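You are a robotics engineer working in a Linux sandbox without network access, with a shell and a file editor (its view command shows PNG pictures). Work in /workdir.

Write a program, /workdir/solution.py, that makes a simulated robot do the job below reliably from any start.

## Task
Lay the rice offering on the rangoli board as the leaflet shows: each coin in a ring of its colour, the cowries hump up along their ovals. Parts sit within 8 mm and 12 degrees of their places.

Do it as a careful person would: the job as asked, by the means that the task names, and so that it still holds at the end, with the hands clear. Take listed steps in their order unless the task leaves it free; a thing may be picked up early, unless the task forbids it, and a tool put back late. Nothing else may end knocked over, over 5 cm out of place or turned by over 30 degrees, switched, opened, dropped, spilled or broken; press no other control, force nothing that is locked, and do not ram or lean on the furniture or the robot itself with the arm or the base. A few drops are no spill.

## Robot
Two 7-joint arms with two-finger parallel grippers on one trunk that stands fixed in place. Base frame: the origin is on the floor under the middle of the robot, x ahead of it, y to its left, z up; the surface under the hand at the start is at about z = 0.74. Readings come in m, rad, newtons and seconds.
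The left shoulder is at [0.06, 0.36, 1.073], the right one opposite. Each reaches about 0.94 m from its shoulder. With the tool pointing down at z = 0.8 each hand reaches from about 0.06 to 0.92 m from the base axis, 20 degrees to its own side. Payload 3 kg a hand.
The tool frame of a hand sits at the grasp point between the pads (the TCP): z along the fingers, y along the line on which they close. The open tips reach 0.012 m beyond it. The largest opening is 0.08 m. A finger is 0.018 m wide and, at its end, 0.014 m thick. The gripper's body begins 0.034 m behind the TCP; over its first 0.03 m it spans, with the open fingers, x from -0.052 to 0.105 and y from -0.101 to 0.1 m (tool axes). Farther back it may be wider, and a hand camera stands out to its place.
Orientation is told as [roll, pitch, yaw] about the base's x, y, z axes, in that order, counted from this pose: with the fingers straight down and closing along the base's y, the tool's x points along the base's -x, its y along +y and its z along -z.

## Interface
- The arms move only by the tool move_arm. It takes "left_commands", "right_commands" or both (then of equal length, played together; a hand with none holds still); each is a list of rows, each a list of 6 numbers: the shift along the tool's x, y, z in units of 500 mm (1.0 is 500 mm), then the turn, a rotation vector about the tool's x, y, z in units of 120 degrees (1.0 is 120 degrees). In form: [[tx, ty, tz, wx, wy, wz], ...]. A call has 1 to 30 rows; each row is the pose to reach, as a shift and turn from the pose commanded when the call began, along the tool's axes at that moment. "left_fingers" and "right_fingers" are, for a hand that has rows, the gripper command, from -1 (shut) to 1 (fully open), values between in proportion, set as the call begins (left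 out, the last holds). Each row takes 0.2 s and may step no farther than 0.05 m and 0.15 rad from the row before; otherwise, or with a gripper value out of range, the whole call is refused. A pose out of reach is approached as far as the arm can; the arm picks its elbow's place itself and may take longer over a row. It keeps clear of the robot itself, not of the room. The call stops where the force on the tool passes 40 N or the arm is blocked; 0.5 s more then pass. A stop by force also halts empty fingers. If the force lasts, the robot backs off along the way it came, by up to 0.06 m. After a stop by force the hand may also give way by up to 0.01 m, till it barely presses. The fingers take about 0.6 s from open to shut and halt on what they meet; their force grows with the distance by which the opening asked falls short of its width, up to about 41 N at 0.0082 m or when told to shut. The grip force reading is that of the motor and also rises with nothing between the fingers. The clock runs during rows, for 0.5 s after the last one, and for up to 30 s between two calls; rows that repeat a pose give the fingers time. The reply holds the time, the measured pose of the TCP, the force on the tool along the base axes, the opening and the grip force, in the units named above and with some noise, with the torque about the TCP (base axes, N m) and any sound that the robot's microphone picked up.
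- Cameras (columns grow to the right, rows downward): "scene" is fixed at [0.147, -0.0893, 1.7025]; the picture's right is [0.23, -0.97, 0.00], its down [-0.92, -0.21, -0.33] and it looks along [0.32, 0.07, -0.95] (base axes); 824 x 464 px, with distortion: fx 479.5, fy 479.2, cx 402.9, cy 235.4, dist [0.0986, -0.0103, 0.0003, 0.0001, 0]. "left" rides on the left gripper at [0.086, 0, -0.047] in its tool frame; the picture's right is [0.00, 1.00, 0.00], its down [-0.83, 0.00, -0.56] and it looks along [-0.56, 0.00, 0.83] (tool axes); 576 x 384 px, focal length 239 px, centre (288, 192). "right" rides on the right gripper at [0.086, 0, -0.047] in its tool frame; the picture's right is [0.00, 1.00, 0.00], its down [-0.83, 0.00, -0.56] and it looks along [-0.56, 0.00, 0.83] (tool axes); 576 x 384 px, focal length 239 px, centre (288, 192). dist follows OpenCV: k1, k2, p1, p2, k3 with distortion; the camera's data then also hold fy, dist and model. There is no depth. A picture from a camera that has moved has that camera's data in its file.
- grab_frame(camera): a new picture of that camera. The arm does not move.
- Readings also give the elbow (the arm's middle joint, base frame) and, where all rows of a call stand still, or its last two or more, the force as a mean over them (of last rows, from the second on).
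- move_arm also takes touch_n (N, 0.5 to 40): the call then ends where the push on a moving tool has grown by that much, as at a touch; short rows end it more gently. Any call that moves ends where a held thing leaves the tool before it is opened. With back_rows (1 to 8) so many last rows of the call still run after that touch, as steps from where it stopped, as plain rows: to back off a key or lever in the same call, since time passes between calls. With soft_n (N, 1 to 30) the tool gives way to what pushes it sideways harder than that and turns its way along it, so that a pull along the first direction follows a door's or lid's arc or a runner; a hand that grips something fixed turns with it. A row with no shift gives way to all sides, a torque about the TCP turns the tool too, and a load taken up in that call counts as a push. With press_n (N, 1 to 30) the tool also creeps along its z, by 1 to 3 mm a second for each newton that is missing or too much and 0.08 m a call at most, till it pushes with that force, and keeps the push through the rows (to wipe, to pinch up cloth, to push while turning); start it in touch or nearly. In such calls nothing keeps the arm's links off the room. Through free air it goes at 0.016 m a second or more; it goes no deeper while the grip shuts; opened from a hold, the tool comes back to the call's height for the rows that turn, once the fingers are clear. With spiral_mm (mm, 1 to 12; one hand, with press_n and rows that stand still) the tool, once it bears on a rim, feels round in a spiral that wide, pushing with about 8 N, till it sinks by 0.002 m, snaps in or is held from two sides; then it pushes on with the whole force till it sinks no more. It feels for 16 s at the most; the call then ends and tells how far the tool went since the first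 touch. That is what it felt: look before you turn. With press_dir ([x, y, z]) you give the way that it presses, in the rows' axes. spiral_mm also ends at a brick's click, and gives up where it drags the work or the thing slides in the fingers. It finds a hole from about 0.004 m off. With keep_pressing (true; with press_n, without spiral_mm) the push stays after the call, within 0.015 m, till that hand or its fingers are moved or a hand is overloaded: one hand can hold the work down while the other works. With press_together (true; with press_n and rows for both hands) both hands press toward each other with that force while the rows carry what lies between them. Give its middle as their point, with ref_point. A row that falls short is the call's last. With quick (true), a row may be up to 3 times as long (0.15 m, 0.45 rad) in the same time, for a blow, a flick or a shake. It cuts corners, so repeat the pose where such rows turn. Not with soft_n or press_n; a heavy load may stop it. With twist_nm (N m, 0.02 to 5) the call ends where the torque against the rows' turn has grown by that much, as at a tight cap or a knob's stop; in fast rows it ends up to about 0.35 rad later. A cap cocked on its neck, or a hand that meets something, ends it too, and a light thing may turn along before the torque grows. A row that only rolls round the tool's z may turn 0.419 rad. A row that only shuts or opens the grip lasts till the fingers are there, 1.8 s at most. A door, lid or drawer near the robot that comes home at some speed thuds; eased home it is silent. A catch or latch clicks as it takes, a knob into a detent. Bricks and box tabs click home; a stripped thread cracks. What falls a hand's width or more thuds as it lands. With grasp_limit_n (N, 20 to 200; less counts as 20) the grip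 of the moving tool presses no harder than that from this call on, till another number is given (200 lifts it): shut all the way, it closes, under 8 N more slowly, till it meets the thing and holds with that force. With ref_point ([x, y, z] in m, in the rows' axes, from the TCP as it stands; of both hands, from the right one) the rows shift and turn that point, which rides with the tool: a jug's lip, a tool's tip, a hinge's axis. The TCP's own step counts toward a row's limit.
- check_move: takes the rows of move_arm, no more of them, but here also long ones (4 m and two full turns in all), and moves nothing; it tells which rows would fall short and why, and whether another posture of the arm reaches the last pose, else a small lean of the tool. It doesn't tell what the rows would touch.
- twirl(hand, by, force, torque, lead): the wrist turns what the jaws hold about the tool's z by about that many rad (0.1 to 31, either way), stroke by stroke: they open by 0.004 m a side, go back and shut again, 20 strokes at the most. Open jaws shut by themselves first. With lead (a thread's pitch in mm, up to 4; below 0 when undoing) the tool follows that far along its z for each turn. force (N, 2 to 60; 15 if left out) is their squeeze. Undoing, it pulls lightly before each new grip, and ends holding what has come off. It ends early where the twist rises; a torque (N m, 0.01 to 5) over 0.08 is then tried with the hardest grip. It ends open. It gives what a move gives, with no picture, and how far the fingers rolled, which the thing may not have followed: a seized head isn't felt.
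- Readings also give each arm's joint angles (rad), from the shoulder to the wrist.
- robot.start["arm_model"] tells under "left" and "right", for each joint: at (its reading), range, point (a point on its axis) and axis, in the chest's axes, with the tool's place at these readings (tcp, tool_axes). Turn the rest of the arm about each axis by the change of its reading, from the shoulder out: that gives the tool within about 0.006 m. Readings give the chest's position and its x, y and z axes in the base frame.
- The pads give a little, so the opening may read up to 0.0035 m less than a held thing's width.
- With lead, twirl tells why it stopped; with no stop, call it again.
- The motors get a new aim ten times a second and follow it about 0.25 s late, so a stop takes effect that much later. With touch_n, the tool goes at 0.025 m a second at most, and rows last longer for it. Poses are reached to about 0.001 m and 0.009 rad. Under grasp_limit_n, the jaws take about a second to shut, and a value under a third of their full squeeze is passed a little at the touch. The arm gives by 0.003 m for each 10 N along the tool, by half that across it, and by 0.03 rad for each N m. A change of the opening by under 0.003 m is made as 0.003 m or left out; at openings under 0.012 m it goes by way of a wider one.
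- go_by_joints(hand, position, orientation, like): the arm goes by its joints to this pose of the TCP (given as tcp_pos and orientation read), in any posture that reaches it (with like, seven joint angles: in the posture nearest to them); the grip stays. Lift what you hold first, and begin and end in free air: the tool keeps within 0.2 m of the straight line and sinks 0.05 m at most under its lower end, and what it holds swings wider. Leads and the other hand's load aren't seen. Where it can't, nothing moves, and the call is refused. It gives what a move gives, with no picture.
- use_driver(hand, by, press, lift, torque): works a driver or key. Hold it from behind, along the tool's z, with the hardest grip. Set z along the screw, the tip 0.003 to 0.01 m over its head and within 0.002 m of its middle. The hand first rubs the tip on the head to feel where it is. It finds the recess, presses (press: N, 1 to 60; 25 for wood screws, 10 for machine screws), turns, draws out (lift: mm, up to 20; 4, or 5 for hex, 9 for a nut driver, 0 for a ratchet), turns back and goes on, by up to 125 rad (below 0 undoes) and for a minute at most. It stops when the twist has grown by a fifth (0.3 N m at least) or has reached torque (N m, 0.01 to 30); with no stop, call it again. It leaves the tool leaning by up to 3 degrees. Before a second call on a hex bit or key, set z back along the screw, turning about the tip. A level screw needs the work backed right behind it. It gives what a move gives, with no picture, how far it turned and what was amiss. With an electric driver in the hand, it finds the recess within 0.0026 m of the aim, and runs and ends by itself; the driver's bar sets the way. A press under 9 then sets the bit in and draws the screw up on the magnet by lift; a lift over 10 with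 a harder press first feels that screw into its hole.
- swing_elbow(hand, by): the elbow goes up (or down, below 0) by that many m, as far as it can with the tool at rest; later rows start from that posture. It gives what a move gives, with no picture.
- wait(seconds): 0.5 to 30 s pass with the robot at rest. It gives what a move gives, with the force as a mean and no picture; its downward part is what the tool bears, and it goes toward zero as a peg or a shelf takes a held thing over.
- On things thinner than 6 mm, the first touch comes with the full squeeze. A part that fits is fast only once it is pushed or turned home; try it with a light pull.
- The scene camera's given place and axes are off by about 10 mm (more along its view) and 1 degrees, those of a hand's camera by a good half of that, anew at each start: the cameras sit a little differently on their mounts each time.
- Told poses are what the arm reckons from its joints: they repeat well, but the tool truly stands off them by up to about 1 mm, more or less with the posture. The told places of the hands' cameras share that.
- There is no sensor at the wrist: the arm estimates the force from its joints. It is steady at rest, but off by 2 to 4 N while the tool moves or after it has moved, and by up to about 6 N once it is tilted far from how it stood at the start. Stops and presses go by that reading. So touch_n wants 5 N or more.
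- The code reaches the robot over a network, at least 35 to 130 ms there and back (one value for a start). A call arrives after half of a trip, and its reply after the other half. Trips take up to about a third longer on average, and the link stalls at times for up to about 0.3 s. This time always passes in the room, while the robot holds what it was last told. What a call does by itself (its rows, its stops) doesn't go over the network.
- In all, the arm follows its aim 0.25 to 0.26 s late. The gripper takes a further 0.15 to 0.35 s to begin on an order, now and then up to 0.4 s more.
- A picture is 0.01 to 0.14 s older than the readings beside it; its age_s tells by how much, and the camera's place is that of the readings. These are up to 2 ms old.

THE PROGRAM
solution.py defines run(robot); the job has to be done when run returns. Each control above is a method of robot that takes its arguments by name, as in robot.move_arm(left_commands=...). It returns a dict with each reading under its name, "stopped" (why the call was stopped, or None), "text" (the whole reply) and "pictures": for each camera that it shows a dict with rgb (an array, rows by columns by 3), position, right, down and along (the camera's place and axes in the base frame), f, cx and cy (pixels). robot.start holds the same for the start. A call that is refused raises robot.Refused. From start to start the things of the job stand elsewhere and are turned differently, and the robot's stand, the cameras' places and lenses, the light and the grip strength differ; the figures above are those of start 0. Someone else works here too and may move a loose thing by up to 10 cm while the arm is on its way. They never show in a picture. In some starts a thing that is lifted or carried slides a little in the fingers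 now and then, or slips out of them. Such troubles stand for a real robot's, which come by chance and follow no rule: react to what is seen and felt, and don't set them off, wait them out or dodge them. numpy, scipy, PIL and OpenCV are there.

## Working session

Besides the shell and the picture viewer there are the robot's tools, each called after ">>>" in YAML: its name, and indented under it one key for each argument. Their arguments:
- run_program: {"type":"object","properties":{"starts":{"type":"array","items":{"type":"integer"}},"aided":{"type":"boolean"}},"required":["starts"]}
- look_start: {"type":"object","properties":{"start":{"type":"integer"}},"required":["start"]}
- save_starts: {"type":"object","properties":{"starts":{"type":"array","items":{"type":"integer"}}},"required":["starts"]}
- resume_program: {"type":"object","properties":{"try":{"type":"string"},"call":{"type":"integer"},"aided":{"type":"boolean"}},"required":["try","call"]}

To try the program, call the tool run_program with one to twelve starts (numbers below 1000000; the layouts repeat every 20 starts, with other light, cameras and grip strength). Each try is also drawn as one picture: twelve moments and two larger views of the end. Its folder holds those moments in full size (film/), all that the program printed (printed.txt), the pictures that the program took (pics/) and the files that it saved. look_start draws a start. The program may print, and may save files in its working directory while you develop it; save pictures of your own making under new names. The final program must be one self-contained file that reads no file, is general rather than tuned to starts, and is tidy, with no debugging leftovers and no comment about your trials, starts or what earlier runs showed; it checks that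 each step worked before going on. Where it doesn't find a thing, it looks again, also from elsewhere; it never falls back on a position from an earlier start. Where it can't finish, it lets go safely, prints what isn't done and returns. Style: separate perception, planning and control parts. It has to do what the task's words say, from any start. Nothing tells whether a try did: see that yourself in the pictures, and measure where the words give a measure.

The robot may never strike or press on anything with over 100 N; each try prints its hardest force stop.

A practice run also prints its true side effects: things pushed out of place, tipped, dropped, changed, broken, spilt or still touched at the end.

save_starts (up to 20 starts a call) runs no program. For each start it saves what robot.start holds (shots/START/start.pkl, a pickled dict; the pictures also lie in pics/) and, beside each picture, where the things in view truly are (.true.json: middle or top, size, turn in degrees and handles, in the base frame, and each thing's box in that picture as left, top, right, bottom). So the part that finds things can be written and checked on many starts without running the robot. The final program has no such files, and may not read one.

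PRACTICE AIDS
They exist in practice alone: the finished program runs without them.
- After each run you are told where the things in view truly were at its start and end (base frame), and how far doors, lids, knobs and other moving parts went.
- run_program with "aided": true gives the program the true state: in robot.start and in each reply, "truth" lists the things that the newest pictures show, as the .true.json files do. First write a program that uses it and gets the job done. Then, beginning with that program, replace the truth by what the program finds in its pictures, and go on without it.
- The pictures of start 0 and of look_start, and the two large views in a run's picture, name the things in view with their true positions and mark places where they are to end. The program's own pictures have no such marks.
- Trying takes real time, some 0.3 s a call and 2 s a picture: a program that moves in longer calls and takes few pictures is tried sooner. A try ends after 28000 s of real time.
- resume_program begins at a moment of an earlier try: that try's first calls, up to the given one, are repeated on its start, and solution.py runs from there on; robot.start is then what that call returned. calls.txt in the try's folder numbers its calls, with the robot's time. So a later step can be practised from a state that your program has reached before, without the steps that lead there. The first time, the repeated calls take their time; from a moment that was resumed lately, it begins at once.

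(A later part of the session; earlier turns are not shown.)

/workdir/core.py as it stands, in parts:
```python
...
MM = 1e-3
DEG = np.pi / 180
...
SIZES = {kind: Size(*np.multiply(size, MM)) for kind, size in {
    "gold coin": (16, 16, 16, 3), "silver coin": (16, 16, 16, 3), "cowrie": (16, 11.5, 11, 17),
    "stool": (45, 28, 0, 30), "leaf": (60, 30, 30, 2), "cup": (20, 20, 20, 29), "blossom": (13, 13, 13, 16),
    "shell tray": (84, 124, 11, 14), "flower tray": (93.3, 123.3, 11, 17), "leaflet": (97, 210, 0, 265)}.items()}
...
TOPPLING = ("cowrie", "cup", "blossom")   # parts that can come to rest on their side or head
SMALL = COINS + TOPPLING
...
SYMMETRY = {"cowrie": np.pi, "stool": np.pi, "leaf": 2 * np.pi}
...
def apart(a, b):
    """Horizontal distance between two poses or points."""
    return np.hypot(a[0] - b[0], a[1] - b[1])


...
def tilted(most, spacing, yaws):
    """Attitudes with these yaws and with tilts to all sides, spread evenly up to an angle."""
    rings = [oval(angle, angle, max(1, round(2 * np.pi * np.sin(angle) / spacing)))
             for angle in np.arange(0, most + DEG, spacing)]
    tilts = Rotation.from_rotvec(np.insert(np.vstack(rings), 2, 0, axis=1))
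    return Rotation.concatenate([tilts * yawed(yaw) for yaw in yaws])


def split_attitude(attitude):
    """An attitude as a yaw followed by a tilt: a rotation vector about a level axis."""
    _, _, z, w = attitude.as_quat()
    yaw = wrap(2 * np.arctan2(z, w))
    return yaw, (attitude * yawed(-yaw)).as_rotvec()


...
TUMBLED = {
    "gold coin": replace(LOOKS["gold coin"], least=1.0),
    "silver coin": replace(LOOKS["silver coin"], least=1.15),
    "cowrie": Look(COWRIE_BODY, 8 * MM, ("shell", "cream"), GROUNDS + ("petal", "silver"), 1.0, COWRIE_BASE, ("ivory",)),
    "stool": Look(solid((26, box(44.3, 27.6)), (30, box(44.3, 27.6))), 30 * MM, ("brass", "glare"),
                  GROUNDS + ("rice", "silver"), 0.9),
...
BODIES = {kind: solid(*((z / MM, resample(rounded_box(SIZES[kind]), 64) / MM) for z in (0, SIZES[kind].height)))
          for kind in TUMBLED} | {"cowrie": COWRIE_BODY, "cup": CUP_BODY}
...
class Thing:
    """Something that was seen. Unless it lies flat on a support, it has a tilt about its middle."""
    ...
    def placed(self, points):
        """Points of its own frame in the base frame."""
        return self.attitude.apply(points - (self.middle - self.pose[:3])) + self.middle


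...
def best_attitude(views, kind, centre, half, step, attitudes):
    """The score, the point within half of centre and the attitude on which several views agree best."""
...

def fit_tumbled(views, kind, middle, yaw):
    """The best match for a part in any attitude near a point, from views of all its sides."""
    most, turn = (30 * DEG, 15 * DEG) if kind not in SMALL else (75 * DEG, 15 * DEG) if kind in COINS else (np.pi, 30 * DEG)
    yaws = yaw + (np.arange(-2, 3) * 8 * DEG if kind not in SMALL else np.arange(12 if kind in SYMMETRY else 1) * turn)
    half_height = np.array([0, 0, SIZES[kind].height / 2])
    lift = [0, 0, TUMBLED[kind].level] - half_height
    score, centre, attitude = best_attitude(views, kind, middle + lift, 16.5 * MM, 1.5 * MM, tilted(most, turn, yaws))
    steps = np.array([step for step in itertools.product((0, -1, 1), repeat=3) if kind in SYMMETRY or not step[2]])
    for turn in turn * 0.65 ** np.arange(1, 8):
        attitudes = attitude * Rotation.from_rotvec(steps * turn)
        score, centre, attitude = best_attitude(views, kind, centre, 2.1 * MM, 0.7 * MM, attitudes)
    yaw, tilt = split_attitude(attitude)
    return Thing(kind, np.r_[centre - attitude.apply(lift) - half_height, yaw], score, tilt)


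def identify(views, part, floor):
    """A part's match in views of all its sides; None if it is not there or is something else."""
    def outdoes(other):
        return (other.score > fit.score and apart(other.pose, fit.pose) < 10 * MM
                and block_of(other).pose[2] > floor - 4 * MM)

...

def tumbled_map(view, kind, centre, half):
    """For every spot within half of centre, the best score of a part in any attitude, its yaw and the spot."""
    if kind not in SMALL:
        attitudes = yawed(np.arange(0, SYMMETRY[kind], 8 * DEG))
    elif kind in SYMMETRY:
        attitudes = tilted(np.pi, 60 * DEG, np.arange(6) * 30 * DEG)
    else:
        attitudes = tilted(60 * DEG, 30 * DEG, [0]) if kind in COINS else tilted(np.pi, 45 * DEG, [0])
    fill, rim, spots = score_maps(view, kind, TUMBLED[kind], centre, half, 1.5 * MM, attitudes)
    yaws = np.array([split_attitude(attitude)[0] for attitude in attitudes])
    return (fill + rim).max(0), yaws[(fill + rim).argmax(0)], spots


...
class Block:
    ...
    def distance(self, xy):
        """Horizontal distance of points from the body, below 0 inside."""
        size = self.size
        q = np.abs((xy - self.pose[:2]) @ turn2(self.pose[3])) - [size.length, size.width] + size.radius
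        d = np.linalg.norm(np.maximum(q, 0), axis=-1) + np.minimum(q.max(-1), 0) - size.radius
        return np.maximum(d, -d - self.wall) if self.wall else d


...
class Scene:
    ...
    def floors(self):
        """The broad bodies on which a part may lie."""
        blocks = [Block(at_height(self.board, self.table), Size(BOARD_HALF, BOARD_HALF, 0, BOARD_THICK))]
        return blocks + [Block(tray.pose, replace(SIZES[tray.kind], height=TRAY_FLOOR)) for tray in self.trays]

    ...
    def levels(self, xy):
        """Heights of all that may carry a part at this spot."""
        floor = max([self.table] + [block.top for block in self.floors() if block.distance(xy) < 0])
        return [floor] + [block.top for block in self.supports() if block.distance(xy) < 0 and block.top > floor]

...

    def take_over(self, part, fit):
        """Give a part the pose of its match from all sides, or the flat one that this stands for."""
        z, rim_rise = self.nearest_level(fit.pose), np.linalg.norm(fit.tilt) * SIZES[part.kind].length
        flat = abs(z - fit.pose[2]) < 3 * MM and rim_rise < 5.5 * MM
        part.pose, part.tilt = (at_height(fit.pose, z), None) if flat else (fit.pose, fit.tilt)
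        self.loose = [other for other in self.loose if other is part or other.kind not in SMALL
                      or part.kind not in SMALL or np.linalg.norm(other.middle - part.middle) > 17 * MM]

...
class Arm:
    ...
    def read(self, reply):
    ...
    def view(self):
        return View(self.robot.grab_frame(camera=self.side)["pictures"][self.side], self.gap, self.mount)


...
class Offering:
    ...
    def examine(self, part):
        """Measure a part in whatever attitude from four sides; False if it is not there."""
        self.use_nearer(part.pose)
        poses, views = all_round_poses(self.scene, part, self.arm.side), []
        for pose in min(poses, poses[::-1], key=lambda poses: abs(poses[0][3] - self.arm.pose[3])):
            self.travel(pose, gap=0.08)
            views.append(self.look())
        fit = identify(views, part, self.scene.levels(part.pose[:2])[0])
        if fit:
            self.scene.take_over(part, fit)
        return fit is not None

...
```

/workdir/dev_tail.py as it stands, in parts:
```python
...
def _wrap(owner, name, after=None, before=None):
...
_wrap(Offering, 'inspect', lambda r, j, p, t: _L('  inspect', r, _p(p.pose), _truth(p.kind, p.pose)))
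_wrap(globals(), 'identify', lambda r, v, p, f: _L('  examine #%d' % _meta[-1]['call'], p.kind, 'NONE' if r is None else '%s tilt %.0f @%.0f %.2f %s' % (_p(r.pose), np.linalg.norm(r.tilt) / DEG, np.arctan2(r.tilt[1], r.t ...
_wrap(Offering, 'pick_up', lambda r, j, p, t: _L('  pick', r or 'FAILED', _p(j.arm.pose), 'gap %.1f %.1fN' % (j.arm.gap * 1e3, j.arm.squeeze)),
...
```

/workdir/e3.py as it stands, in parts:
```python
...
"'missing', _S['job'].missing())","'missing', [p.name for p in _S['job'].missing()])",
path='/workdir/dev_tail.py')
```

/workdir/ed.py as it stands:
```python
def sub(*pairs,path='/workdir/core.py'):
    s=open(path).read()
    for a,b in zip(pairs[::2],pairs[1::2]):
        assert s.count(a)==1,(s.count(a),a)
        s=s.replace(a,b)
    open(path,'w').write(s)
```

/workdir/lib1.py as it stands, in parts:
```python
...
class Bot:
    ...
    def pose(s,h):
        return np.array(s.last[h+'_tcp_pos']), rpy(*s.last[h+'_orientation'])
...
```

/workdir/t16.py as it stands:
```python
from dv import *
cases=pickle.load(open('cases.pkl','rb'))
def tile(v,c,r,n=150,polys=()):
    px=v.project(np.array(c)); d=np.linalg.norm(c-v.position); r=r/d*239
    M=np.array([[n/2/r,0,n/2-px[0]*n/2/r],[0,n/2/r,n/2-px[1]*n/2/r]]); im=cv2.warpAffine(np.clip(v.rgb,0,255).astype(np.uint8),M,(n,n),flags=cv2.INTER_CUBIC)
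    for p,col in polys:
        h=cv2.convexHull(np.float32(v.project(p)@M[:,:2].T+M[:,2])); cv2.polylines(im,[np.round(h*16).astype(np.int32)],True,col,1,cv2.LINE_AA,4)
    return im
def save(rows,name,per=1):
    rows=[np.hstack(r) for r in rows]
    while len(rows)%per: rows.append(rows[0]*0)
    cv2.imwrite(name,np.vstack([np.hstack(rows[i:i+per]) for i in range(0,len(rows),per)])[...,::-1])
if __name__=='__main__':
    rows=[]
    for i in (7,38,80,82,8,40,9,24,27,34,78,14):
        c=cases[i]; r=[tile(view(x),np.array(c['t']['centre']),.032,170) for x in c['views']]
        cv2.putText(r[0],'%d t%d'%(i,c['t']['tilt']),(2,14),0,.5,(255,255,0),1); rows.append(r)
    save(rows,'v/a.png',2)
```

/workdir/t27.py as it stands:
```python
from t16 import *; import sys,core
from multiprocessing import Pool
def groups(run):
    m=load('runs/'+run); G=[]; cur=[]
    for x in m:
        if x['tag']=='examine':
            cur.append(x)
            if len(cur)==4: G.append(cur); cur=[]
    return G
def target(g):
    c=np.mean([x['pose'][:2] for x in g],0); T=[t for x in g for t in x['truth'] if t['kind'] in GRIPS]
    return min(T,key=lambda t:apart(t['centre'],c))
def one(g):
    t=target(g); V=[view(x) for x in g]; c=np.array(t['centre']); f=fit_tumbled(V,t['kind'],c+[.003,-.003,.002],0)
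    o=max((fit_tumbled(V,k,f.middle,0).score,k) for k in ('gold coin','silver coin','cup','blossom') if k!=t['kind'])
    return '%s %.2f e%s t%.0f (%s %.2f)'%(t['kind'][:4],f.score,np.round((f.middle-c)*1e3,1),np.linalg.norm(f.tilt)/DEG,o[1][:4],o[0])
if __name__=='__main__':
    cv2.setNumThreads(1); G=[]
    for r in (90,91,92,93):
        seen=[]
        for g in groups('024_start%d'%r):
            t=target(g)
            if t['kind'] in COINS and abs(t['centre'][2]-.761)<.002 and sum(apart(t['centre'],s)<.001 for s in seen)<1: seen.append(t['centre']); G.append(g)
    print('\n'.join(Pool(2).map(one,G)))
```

View /workdir/v/a.png

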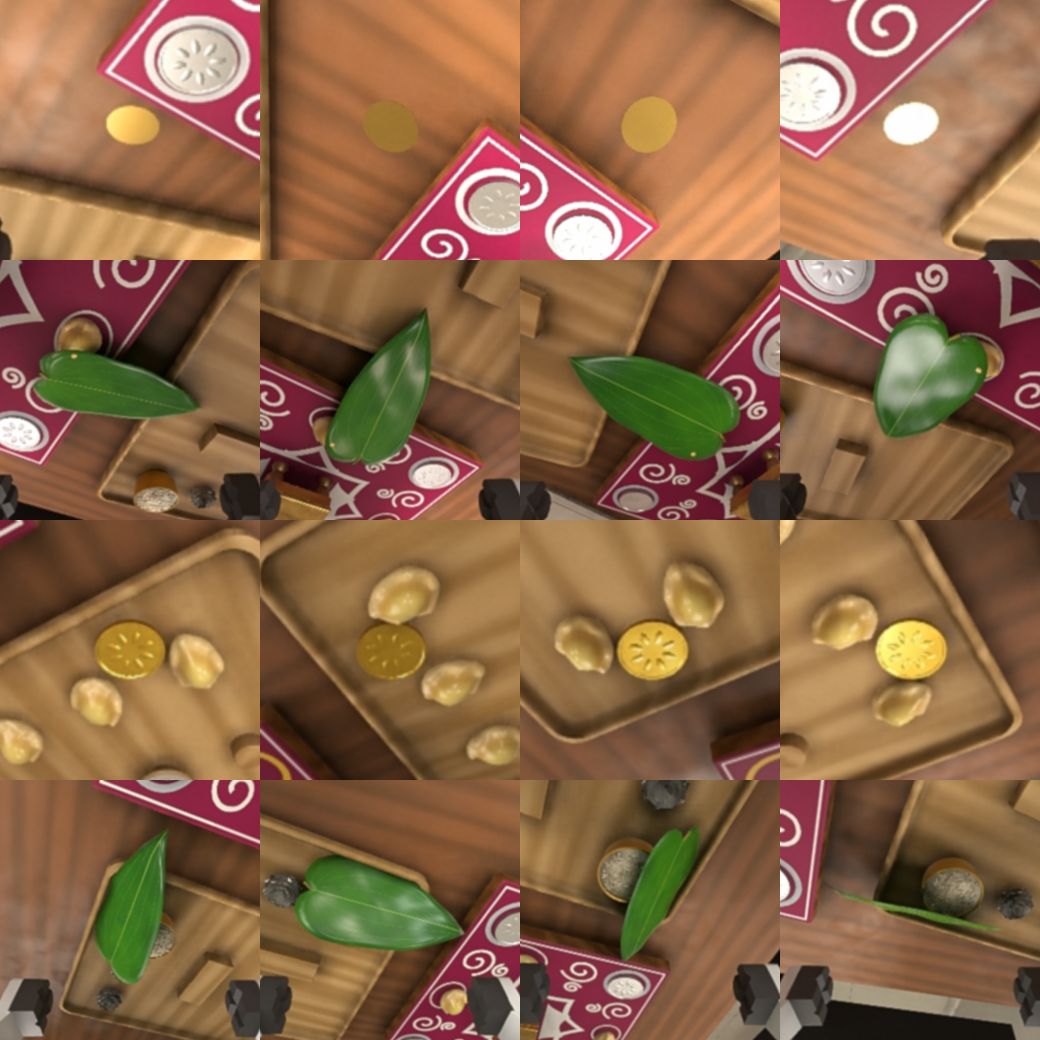

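```bash
cd /workdir && cp core.py v/core_028.py && python - <<'E'
from ed import sub
def cut(a,b,new):
    s=open('core.py').read(); i=s.index(a); j=s.index(b,i); open('core.py','w').write(s[:i]+new+s[j:])
cut('def fit_tumbled(','def tumbled_map','''def fit_tumbled(views, kind, middle, yaw):
    """The best match for a part in any attitude near a point, from views of all its sides."""
    if kind in SMALL:
        most, turn = (np.pi, 30 * DEG) if kind in TOPPLING else (75 * DEG, 15 * DEG)
        yaws, step = yaw + np.arange(12 if kind in SYMMETRY else 1) * turn, 1.5 * MM
    else:
        most, turn = 45 * DEG, 15 * DEG
        yaws, step = yaw + np.arange(-2, 3) * 8 * DEG, 2.4 * MM
    half_height = np.array([0, 0, SIZES[kind].height / 2])
    lift = [0, 0, TUMBLED[kind].level] - half_height
    score, centre, attitude = best_attitude(views, kind, middle + lift, 12 * step, step, tilted(most, turn, yaws))
    steps = np.array([step for step in itertools.product((0, -1, 1), repeat=3) if kind in SYMMETRY or not step[2]])
    for turn in turn * 0.65 ** np.arange(1, 8):
        attitudes = attitude * Rotation.from_rotvec(steps * turn)
        score, centre, attitude = best_attitude(views, kind, centre, 2.1 * MM, 0.7 * MM, attitudes)
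    yaw, tilt = split_attitude(attitude)
    return Thing(kind, np.r_[centre - attitude.apply(lift) - half_height, yaw], score, tilt)


''')
sub('''    def take_over(self, part, fit):
''','''    def is_sunk(self, part):
        """Whether a match would reach far into the table, the board or a tray's floor."""
        body = part.placed(BODIES[part.kind] * [0.8, 0.8, 1]) + [0, 0, 7 * MM]
        return body[:, 2].min() < self.table or any(
            np.any((block.distance(body[:, :2]) < -4 * MM) & (body[:, 2] < block.top)) for block in self.floors())

    def identify(self, views, part):
        """A part's match in views of all its sides; None if it is not there or is something else."""
        fit = fit_tumbled(views, part.kind, part.middle + [0, 0, 4 * MM], part.pose[3])
        if fit.score < TUMBLED[part.kind].least or self.is_sunk(fit):
            return None
        others = (fit_tumbled(views, kind, fit.middle, 0) for kind in SMALL if kind != part.kind and part.kind in SMALL)
        outdone = any(other.score > fit.score and apart(other.pose, fit.pose) < 10 * MM and not self.is_sunk(other)
                      for other in others)
        return None if outdone else fit

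    def take_over(self, part, fit):
''','fit = identify(views, part, self.scene.levels(part.pose[:2])[0])','fit = self.scene.identify(views, part)')
sub("_wrap(globals(), 'identify', lambda r, v, p, f:","_wrap(Scene, 'identify', lambda r, s, v, p:",path='dev_tail.py')
E
cat > t31.py <<'E'
from t27 import *
def one(a):
    g,t=a; V=[view(x) for x in g]; c=np.array(t['centre']); sc=Scene(g[0]['board'],None)
    mid=np.mean([x['pose'][:2] for x in g],0); z=sc.levels(mid)[0]
    f=fit_tumbled(V,t['kind'],np.r_[mid,z+SIZES[t['kind']].height/2+.004],t['yaw']*DEG+.1)
    return '%s t%d>%.0f %.2f e%s%s'%(t['kind'][:4],t['tilt'],np.linalg.norm(f.tilt)/DEG,f.score,np.round((f.middle-c)*1e3).astype(int),' SUNK'*sc.is_sunk(f))
if __name__=='__main__':
    cv2.setNumThreads(1); J=[]
    for d in sorted(glob.glob('runs/02[48]_start*')):
        seen=[]
        for g in groups(d[5:]):
            t=target(g)
            if apart(np.mean([x['pose'] for x in g],0),t['centre'])<.025 and t['centre'][2]<.785 and (t['tilt']>5 or t['kind'] not in SMALL) and not any(np.linalg.norm(np.subtract(t['centre'],s))<.003 for s in seen): seen.append(t['centre']); J.append((g,t))
    J.sort(key=lambda j:j[1]['kind']); print(' | '.join(Pool(2).map(one,J,1)))
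E
time python t31.py
```

```text
Traceback (most recent call last):
  File "/workdir/t31.py", line 12, in <module>
    t=target(g)
  File "/workdir/t27.py", line 12, in target
    return min(T,key=lambda t:apart(t['centre'],c))
ValueError: min() iterable argument is empty

real	0m0.555s
user	0m0.670s
sys	0m0.048s
```

```bash
cd /workdir && ls && wc -l core.py && cat mk.sh && cat t31.py
```

```text
__pycache__
bl.py
cal.pkl
cases.pkl
col_tail.py
collect_tail.py
core.py
dev_tail.py
drop2_tail.py
drop_tail.py
ds.py
dv.py
e1.py
e2.py
e3.py
e4.py
e5.py
ed.py
ev.py
geo.py
gp.py
lg.py
lib0.py
lib1.py
mk.sh
o1.txt
o2.txt
p1.py
p2.py
p3.py
p4.py
pics
res.pkl
res18.pkl
res8.pkl
runs
scenes.pkl
shots
solution.py
start0
t.py
t1.py
t10.py
t11.py
t12.py
t13.py
t14.py
t15.py
t16.py
t17.py
t18.py
t19.py
t2.py
t20.py
t21.py
t22.py
t23.py
t24.py
t25.py
t26.py
t27.py
t28.py
t29.py
t3.py
t30.py
t31.py
t4.py
t5.py
t6.py
t7.py
t8.py
t9.py
v
white.pkl
1723 core.py
#!/bin/bash
cd /workdir; cat core.py dev_tail.py $1 > solution.py; python -c "import solution"
from t27 import *
def one(a):
    g,t=a; V=[view(x) for x in g]; c=np.array(t['centre']); sc=Scene(g[0]['board'],None)
    mid=np.mean([x['pose'][:2] for x in g],0); z=sc.levels(mid)[0]
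    f=fit_tumbled(V,t['kind'],np.r_[mid,z+SIZES[t['kind']].height/2+.004],t['yaw']*DEG+.1)
    return '%s t%d>%.0f %.2f e%s%s'%(t['kind'][:4],t['tilt'],np.linalg.norm(f.tilt)/DEG,f.score,np.round((f.middle-c)*1e3).astype(int),' SUNK'*sc.is_sunk(f))
if __name__=='__main__':
    cv2.setNumThreads(1); J=[]
    for d in sorted(glob.glob('runs/02[48]_start*')):
        seen=[]
        for g in groups(d[5:]):
            t=target(g)
            if apart(np.mean([x['pose'] for x in g],0),t['centre'])<.025 and t['centre'][2]<.785 and (t['tilt']>5 or t['kind'] not in SMALL) and not any(np.linalg.norm(np.subtract(t['centre'],s))<.003 for s in seen): seen.append(t['centre']); J.append((g,t))
    J.sort(key=lambda j:j[1]['kind']); print(' | '.join(Pool(2).map(one,J,1)))
```

```bash
cd /workdir && sed -n 1,420p core.py
```

```text
"""Lay the rice offering on the rangoli board.

Perception finds the board, the trays and the parts in the pictures of the hand cameras. Planning
chooses grasps and heights that keep the hands off everything else. Control drives the arms.
The class Offering works through the leaflet's steps with them and checks every step.

Lengths are in m and angles in rad, in the base frame. A thing's pose is (x, y, z, yaw) with z at its
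underside (the board's: at its top). A hand's pose is (x, y, z, yaw, pitch, roll) at its fingertips.
"""
import functools
import heapq
import itertools
from collections import Counter
from dataclasses import dataclass, field, replace

import cv2
import numpy as np
from scipy.optimize import least_squares
from scipy.spatial.transform import Rotation

MM = 1e-3
DEG = np.pi / 180

# ======================================================================================= the job

TABLE_ABOUT = 0.74
BOARD_HALF, BOARD_THICK = 125 * MM, 20 * MM
RING_AT, OVAL_AT = 93.6 * MM, 99.6 * MM
TRAY_FLOOR, TRAY_WALL = 5 * MM, 6 * MM
LEAFLET_BEHIND, LEAFLET_LEAN = 148 * MM, 30 * DEG   # least room from the board's middle to its foot; its lean


@dataclass(frozen=True)
class Size:
    """A box with rounded upright edges: half length, half width, corner radius, height."""
    length: float
    width: float
    radius: float
    height: float


SIZES = {kind: Size(*np.multiply(size, MM)) for kind, size in {
    "gold coin": (16, 16, 16, 3), "silver coin": (16, 16, 16, 3), "cowrie": (16, 11.5, 11, 17),
    "stool": (45, 28, 0, 30), "leaf": (60, 30, 30, 2), "cup": (20, 20, 20, 29), "blossom": (13, 13, 13, 16),
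    "shell tray": (84, 124, 11, 14), "flower tray": (93.3, 123.3, 11, 17), "leaflet": (97, 210, 0, 265)}.items()}
COINS = ("gold coin", "silver coin")
TOPPLING = ("cowrie", "cup", "blossom")   # parts that can come to rest on their side or head
SMALL = COINS + TOPPLING
TRAYS = ("shell tray", "flower tray")
# The turn after which a part lies as before; 0 for round parts.
SYMMETRY = {"cowrie": np.pi, "stool": np.pi, "leaf": 2 * np.pi}
# Thin parts are offered on rests in the trays: the rest's size and its shift along the part.
RESTS = {"gold coin": (Size(11 * MM, 11 * MM, 11 * MM, 9 * MM), 0.0),
         "silver coin": (Size(11 * MM, 11 * MM, 11 * MM, 9 * MM), 0.0),
         "leaf": (Size(31 * MM, 14 * MM, 0.0, 12 * MM), -11 * MM)}


@dataclass(frozen=True)
class Place:
    """Where a part belongs, in the board's frame: x toward the silver rings, y to the left of that."""
    name: str
    kind: str
    x: float
    y: float
    z: float = 0.0
    yaw: float = 0.0


ON_STOOL = SIZES["stool"].height
ON_LEAF = ON_STOOL + SIZES["leaf"].height
LEAFLET_STEPS = (
    Place("far gold coin", "gold coin", -RING_AT, RING_AT),
    Place("near gold coin", "gold coin", -RING_AT, -RING_AT),
    Place("far silver coin", "silver coin", RING_AT, RING_AT),
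    Place("near silver coin", "silver coin", RING_AT, -RING_AT),
    Place("far cowrie", "cowrie", 0, OVAL_AT),
    Place("cowrie on the silver side", "cowrie", OVAL_AT, 0, yaw=np.pi / 2),
    Place("cowrie on the gold side", "cowrie", -OVAL_AT, 0, yaw=np.pi / 2),
    Place("near cowrie", "cowrie", 0, -OVAL_AT),
    Place("stool", "stool", 0, 0),
    Place("leaf", "leaf", 5 * MM, 0, ON_STOOL),
    Place("cup", "cup", 0, 0, ON_LEAF),
    Place("blossom at the leaf's tip", "blossom", 38 * MM, 0, ON_LEAF),
    Place("blossom at the leaf's base", "blossom", -38 * MM, 0, ON_LEAF),
)
AIMED_FIT = (3.5 * MM, 6 * DEG)      # a part that lies farther off is set right
ALLOWED_FIT = (6 * MM, 9.5 * DEG)    # the task's limits, less the error of measuring


# ====================================================================================== geometry

def turn2(angle):
    c, s = np.cos(angle), np.sin(angle)
    return np.array([[c, -s], [s, c]])


def heading(angle):
    return np.array([np.cos(angle), np.sin(angle)])


def wrap(angle, period=2 * np.pi):
    return (angle + period / 2) % period - period / 2


def apart(a, b):
    """Horizontal distance between two poses or points."""
    return np.hypot(a[0] - b[0], a[1] - b[1])


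def oval(a, b, count):
    t = np.arange(count) * 2 * np.pi / count
    return np.c_[a * np.cos(t), b * np.sin(t)]


def box(a, b):
    return np.array([[a, b], [-a, b], [-a, -b], [a, -b]])


def rounded_box(size):
    corners = box(size.length - size.radius, size.width - size.radius)
    return np.vstack([oval(size.radius, size.radius, 16) + corner for corner in corners])


def normals(loop):
    d = np.roll(loop, -1, 0) - np.roll(loop, 1, 0)
    return np.c_[d[:, 1], -d[:, 0]] / np.linalg.norm(d, axis=1, keepdims=True)


def resample(polygon, count):
    closed = np.vstack([polygon, polygon[:1]])
    way = np.r_[0, np.cumsum(np.linalg.norm(np.diff(closed, axis=0), axis=1))]
    t = (np.arange(count) + 0.5) * way[-1] / count
    return np.c_[np.interp(t, way, closed[:, 0]), np.interp(t, way, closed[:, 1])]


def posed(points, pose):
    """Points (n by 2 or 3) of a thing's own frame in the base frame."""
    z = points[:, 2] if points.shape[1] == 3 else np.zeros(len(points))
    return np.c_[points[:, :2] @ turn2(pose[3]).T + pose[:2], z + pose[2]]


def at_height(pose, z):
    return np.r_[pose[:2], z, pose[3:]]


def yawed(yaws):
    return Rotation.from_rotvec(np.multiply.outer(yaws, [0, 0, 1]))


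def tilted(most, spacing, yaws):
    """Attitudes with these yaws and with tilts to all sides, spread evenly up to an angle."""
    rings = [oval(angle, angle, max(1, round(2 * np.pi * np.sin(angle) / spacing)))
             for angle in np.arange(0, most + DEG, spacing)]
    tilts = Rotation.from_rotvec(np.insert(np.vstack(rings), 2, 0, axis=1))
    return Rotation.concatenate([tilts * yawed(yaw) for yaw in yaws])


def split_attitude(attitude):
    """An attitude as a yaw followed by a tilt: a rotation vector about a level axis."""
    _, _, z, w = attitude.as_quat()
    yaw = wrap(2 * np.arctan2(z, w))
    return yaw, (attitude * yawed(-yaw)).as_rotvec()


def moved_along(pose, old, new):
    """A pose after the level shift and turn that takes the pose old to new."""
    turn = new[3] - old[3]
    return np.r_[new[:2] + turn2(turn) @ (pose[:2] - old[:2]), pose[2], pose[3] + turn, pose[4:]]


def misfit(kind, pose, goal):
    """By what distance and angle a part's pose differs from its goal."""
    angle = abs(wrap(pose[3] - goal[3], SYMMETRY[kind])) if kind in SYMMETRY else 0.0
    return np.array([np.linalg.norm(pose[:3] - goal[:3]), angle])


FINGERTIP = 12 * MM                           # beyond the TCP
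CAMERA_PLACE = np.array([0.086, 0, -0.047])   # in the tool frame
CAMERA_AXES = np.array([[0, 1, 0], [-0.8275, 0, -0.5614], [-0.5614, 0, 0.8275]])
# Sections of a finger: height over its tip, half width, thickness.
FINGER = np.array([[0, 9, 14], [20, 13, 24], [48, 15, 42]]) * MM


def hand_pose(xy, z, yaw=0.0, pitch=0.0):
    return np.array([xy[0], xy[1], z, yaw, pitch, 0.0])


def tool_axes(pose):
    return Rotation.from_euler("xyz", pose[:2:-1]).as_matrix() @ np.diag([-1.0, 1.0, -1.0])


def camera_at(xy, z, yaw=0.0, pitch=0.0):
    """The hand pose that brings the hand's camera to a point."""
    pose = hand_pose(xy, z, yaw, pitch)
    pose[:3] += tool_axes(pose) @ ([0, 0, FINGERTIP] - CAMERA_PLACE)
    return pose


def way_between(start, end, step, turn):
    """Hand poses on the straight way to end, with a soft start and stop."""
    change = end - start
    count = int(1.25 * max(np.linalg.norm(change[:3]) / step, np.abs(change[3:]).sum() / turn)) + 1
    t = np.arange(1, count + 1) / count
    return start + np.outer(t - np.sin(2 * np.pi * t) / (8 * np.pi), change)


# ==================================================================================== perception

class View:
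    """A hand camera's picture, with the camera's place corrected by its calibrated mount."""

    def __init__(self, picture, gap, mount):
        self.told_position = np.array(picture["position"], float)
        self.told_axes = np.array([picture[name] for name in ("right", "down", "along")], float)
        self.lens = np.array([[picture["f"], 0, picture["cx"]], [0, picture["f"], picture["cy"]], [0, 0, 1.0]])
        self.rgb = cv2.GaussianBlur(np.asarray(picture["rgb"], np.float32), (0, 0), 0.7)
        self.set_mount(mount)
        self.clear = self.finger_mask(gap, 3 * MM)
        self.colour = self.on_board = self.paint = None

    def set_mount(self, mount):
        self.position = self.told_position + mount[:3] @ self.told_axes
        self.axes = Rotation.from_rotvec(mount[3:]).as_matrix() @ self.told_axes

    def project(self, points):
        p = (points - self.position) @ (self.lens @ self.axes).T
        return p[..., :2] / np.maximum(p[..., 2:], MM)

    def on_plane(self, pixels, z):
        rays = np.c_[pixels, np.ones(len(pixels))] @ np.linalg.inv(self.lens @ self.axes).T
        return self.position + rays * ((z - self.position[2]) / rays[:, 2])[:, None]

    def sample(self, image, points):
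        """An image's values where the points (rows by columns by 3) show."""
        pixels = self.project(points).astype(np.float32)
        return cv2.remap(image, pixels[..., 0], pixels[..., 1], cv2.INTER_LINEAR)

    def draw(self, mask, points, value):
        if ((points - self.position) @ self.axes[2]).min() > 10 * MM:
            cv2.fillConvexPoly(mask, cv2.convexHull(np.round(self.project(points) * 16).astype(np.int32)), value, shift=4)

    def finger_mask(self, gap, margin):
        """One where the fingers do not cover the picture."""
        mask = np.ones(self.rgb.shape[:2], np.float32)
        tool = self.told_axes.T @ CAMERA_AXES
        for side in (-1, 1):
            corners = np.array([[x * (half + margin), side * (gap / 2 + y), FINGERTIP - (rise or -margin)]
                                for rise, half, thick in FINGER for x in (-1, 1) for y in (-margin, thick + margin)])
            self.draw(mask, self.told_position + (corners - CAMERA_PLACE) @ tool.T, 0.0)
        return mask

    def prepare(self, white, board):
        """Add colours relative to the board's white paint, and masks of the board and of its rings."""
        log = np.log((self.rgb + 6) / (np.float32(white) + 6))
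        self.colour = np.dstack([log[..., 0] - log[..., 1], log[..., 1] - log[..., 2], log.mean(2)])
        self.on_board, self.paint = np.zeros((2,) + self.rgb.shape[:2], np.float32)
        tile = BOARD_HALF / 5
        for middle in itertools.product(np.arange(-4, 5, 2) * tile, repeat=2):
            self.draw(self.on_board, posed(box(tile, tile) + middle, board), 1.0)
        for ring in RINGS:
            inner, outer = (posed(ring + side * normals(ring), board) for side in (-3 * MM, 3 * MM))
            for i in range(len(ring)):
                self.draw(self.paint, np.array([inner[i - 1], outer[i - 1], outer[i], inner[i]]), 1.0)
        return self


def grid(centre, half, step, z):
    ticks = np.arange(-round(half / step), round(half / step) + 1) * step
    x, y = np.meshgrid(ticks + centre[0], ticks + centre[1])
    return np.dstack([x, y, np.full_like(x, z)])


# ---- the board: its painted border, rings and ovals are the landmarks

QUARTERS = [turn2(quarter * np.pi / 2).T for quarter in range(4)]
RINGS = [(oval(19.4 * MM, 19.4 * MM, 20) + RING_AT) @ quarter for quarter in QUARTERS]
OVALS = [(oval(20 * MM, 15.7 * MM, 20) + [0, OVAL_AT]) @ quarter for quarter in QUARTERS]
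LINES = [resample(box(120.2 * MM, 120.2 * MM), 96)] + RINGS + OVALS
WHITE_SPOTS = np.array([[x, side * y] for x in (-18, -9, 0, 9, 18) for y in (34, 38, 42) for side in (-1, 1)]) * MM


def spot_board(view, centre, half, heights, yaws):
    """Score and rough pose of the board near centre, from its magenta field and pale lines."""
    step, middle = 2.5 * MM, 76
    red, green, blue = np.moveaxis(np.log(view.rgb + 6), 2, 0)
    magenta = np.clip(np.minimum(blue - green + 0.05, red - green - 0.5) * 5, -1, 1) * view.clear
    grounds = [grid(centre, half + middle * step, step, z) for z in heights]
    images = [view.sample(magenta, ground) for ground in grounds]
    best = (-np.inf, None)
    for yaw in yaws:
        outer, inner, *lines = (np.round((loop @ turn2(yaw).T / step + middle) * 16).astype(np.int32)
                                for loop in [box(134 * MM, 134 * MM), box(BOARD_HALF, BOARD_HALF)] + LINES)
        template = np.zeros((2 * middle + 1,) * 2, np.float32)
        cv2.fillConvexPoly(template, outer, -1.0, shift=4)
        cv2.fillConvexPoly(template, inner, 0.35, shift=4)
        cv2.polylines(template, lines, True, -1.0, shift=4)
        template /= np.abs(template).sum()
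        for ground, image in zip(grounds, images):
            _, score, _, (column, row) = cv2.minMaxLoc(cv2.matchTemplate(image, template, cv2.TM_CCORR))
            if score > best[0]:
                best = (score, np.r_[ground[row + middle, column + middle], yaw])
    return best


@dataclass
class Trace:
    """Points of the board's lines, their normals, the pixels where they show, and how many were in view."""
    points: np.ndarray
    across: np.ndarray
    pixels: np.ndarray
    in_view: int

    def errors(self, view, board):
        """How far, in mm, the lines show from where this pose of the board puts them."""
        seen = (view.on_plane(self.pixels, board[2])[:, :2] - board[:2]) @ turn2(board[3])
        return ((seen - self.points) * self.across).sum(1) / MM


def trace_lines(view, board, reach):
    points, across = np.vstack(LINES), np.vstack([normals(loop) for loop in LINES])
    offsets = np.arange(-reach, reach + 0.1 * MM, 0.25 * MM)

    def probes(shift):
        flat = points[:, None] + across[:, None] * (offsets + shift)[:, None]
        return posed(flat.reshape(-1, 2), board).reshape(len(points), -1, 3)

    green = np.log(view.rgb[..., 1] + 20)
    before, on, after = (view.sample(green, probes(shift)) for shift in (-3.2 * MM, 0, 3.2 * MM))
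    ridge = on - np.maximum(before, after)
    peak = ridge.argmax(1)
    visible = view.sample(view.clear, probes(0)).min(1) > 0.99
    good = visible & (ridge.max(1) > 0.12) & (peak > 0) & (peak < len(offsets) - 1)
    return Trace(points[good], across[good], view.project(probes(0)[good, peak[good]]), visible.sum())


def fit_board(view, board, z_spread=0.01 * MM):
    """The board's exact pose in one view, and the share of its lines in view that agree with it."""
    spread = np.array([10 * MM, 10 * MM, z_spread, 5 * DEG])
    for reach in (5 * MM, 3 * MM, 2 * MM):
        trace = trace_lines(view, board, reach)
        board = board + least_squares(lambda change: np.r_[trace.errors(view, board + change), change / spread],
                                      np.zeros(4), loss="cauchy", f_scale=0.7, x_scale=spread).x
    return board, np.sum(np.abs(trace.errors(view, board)) < 1) / max(trace.in_view, 1)


def calibrate(views, boards, z):
    """The camera's mount (shift, turn) and the board's pose that explain several views together."""
    traces = [trace_lines(view, board, 2.5 * MM) for view, board in zip(views, boards)]
    spread = np.r_[[5 * MM] * 3, [0.6 * DEG] * 3]

    def errors(x):
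        for view in views:
            view.set_mount(x[:6])
        board = np.insert(x[6:], 2, z)
        return np.concatenate([trace.errors(view, board) for view, trace in zip(views, traces)] + [x[:6] / spread])

    x = np.r_[np.zeros(6), np.mean(boards, 0)[[0, 1, 3]]]
    for _ in range(2):
        x = least_squares(errors, x, loss="soft_l1", f_scale=0.5, x_scale=np.r_[spread, 5 * MM, 5 * MM, DEG]).x
        errors(x)
        traces = [trace_lines(view, np.insert(x[6:], 2, z), 2 * MM) for view in views]
    return x[:6], np.insert(x[6:], 2, z)


def calibrate_on_board(views, guess):
    """Mount, board pose and the least share of lines that agree, from views of the board and a last one from aside."""
    heights, yaws = guess[2] + np.arange(-24, 25, 6) * MM, guess[3] + np.arange(-6, 7, 2) * DEG
    boards = [fit_board(view, spot_board(view, guess, 45 * MM, heights, yaws)[1], 10 * MM)[0] for view in views[:-1]]
    mount, board = calibrate(views[:-1], boards, guess[2])
    views[-1].set_mount(mount)
    rough = spot_board(views[-1], board, 12 * MM, board[2:3], board[3] + np.arange(-2, 3) * DEG)[1]
    mount, board = calibrate(views, [board] * len(boards) + [fit_board(views[-1], rough)[0]], board[2])
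    return mount, board, min(fit_board(view, board)[1] for view in views)


def paint_colour(views, board, spots):
    return np.median([np.median(view.sample(view.rgb, posed(spots, board)[None])[0], 0) for view in views], 0)


def orient_board(views, board):
    """The board's pose turned by quarters so that the gold rings lie toward its -x."""
    colours = [paint_colour(views, board, ring) + 6 for ring in RINGS]
    yellow = np.array([np.log(green / blue) for _, green, blue in colours])
    quarter = np.argmax(np.roll(yellow, -1) + np.roll(yellow, -2))
    return np.r_[board[:3], board[3] + quarter * np.pi / 2]


# ---- the parts and trays: matched by colour and outline

def solid(*sections):
    """Points of a body given as horizontal sections (height, outline), in mm."""
    return np.vstack([np.c_[outline, np.full(len(outline), z)] for z, outline in sections]) * MM


def turned(*profile):
    """Points of a round body given by heights and radii, in mm."""
    return solid(*((z, oval(radius, radius, 32)) for z, radius in profile))


def mirrored(half):
    """Points of a body that is symmetric in y, from those of one half, in mm."""
    return np.vstack([half, np.multiply(half, [1, -1, 1])]) * MM


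@dataclass(frozen=True)
class Look:
    """How a thing shows: the points of its visible body, the height at which it is matched, its
    colours, those of what lies round it, and the least score at which it counts as seen.
    face: the points of a top or underside in other colours, which tells which way up it lies."""
    shape: np.ndarray
    level: float
    colours: tuple
    rivals: tuple
    least: float
    face: np.ndarray = None
    face_colours: tuple = ()


# Middle and spread of (log red/green, log green/blue, log brightness) against the board's white paint.
PALETTE = {
```

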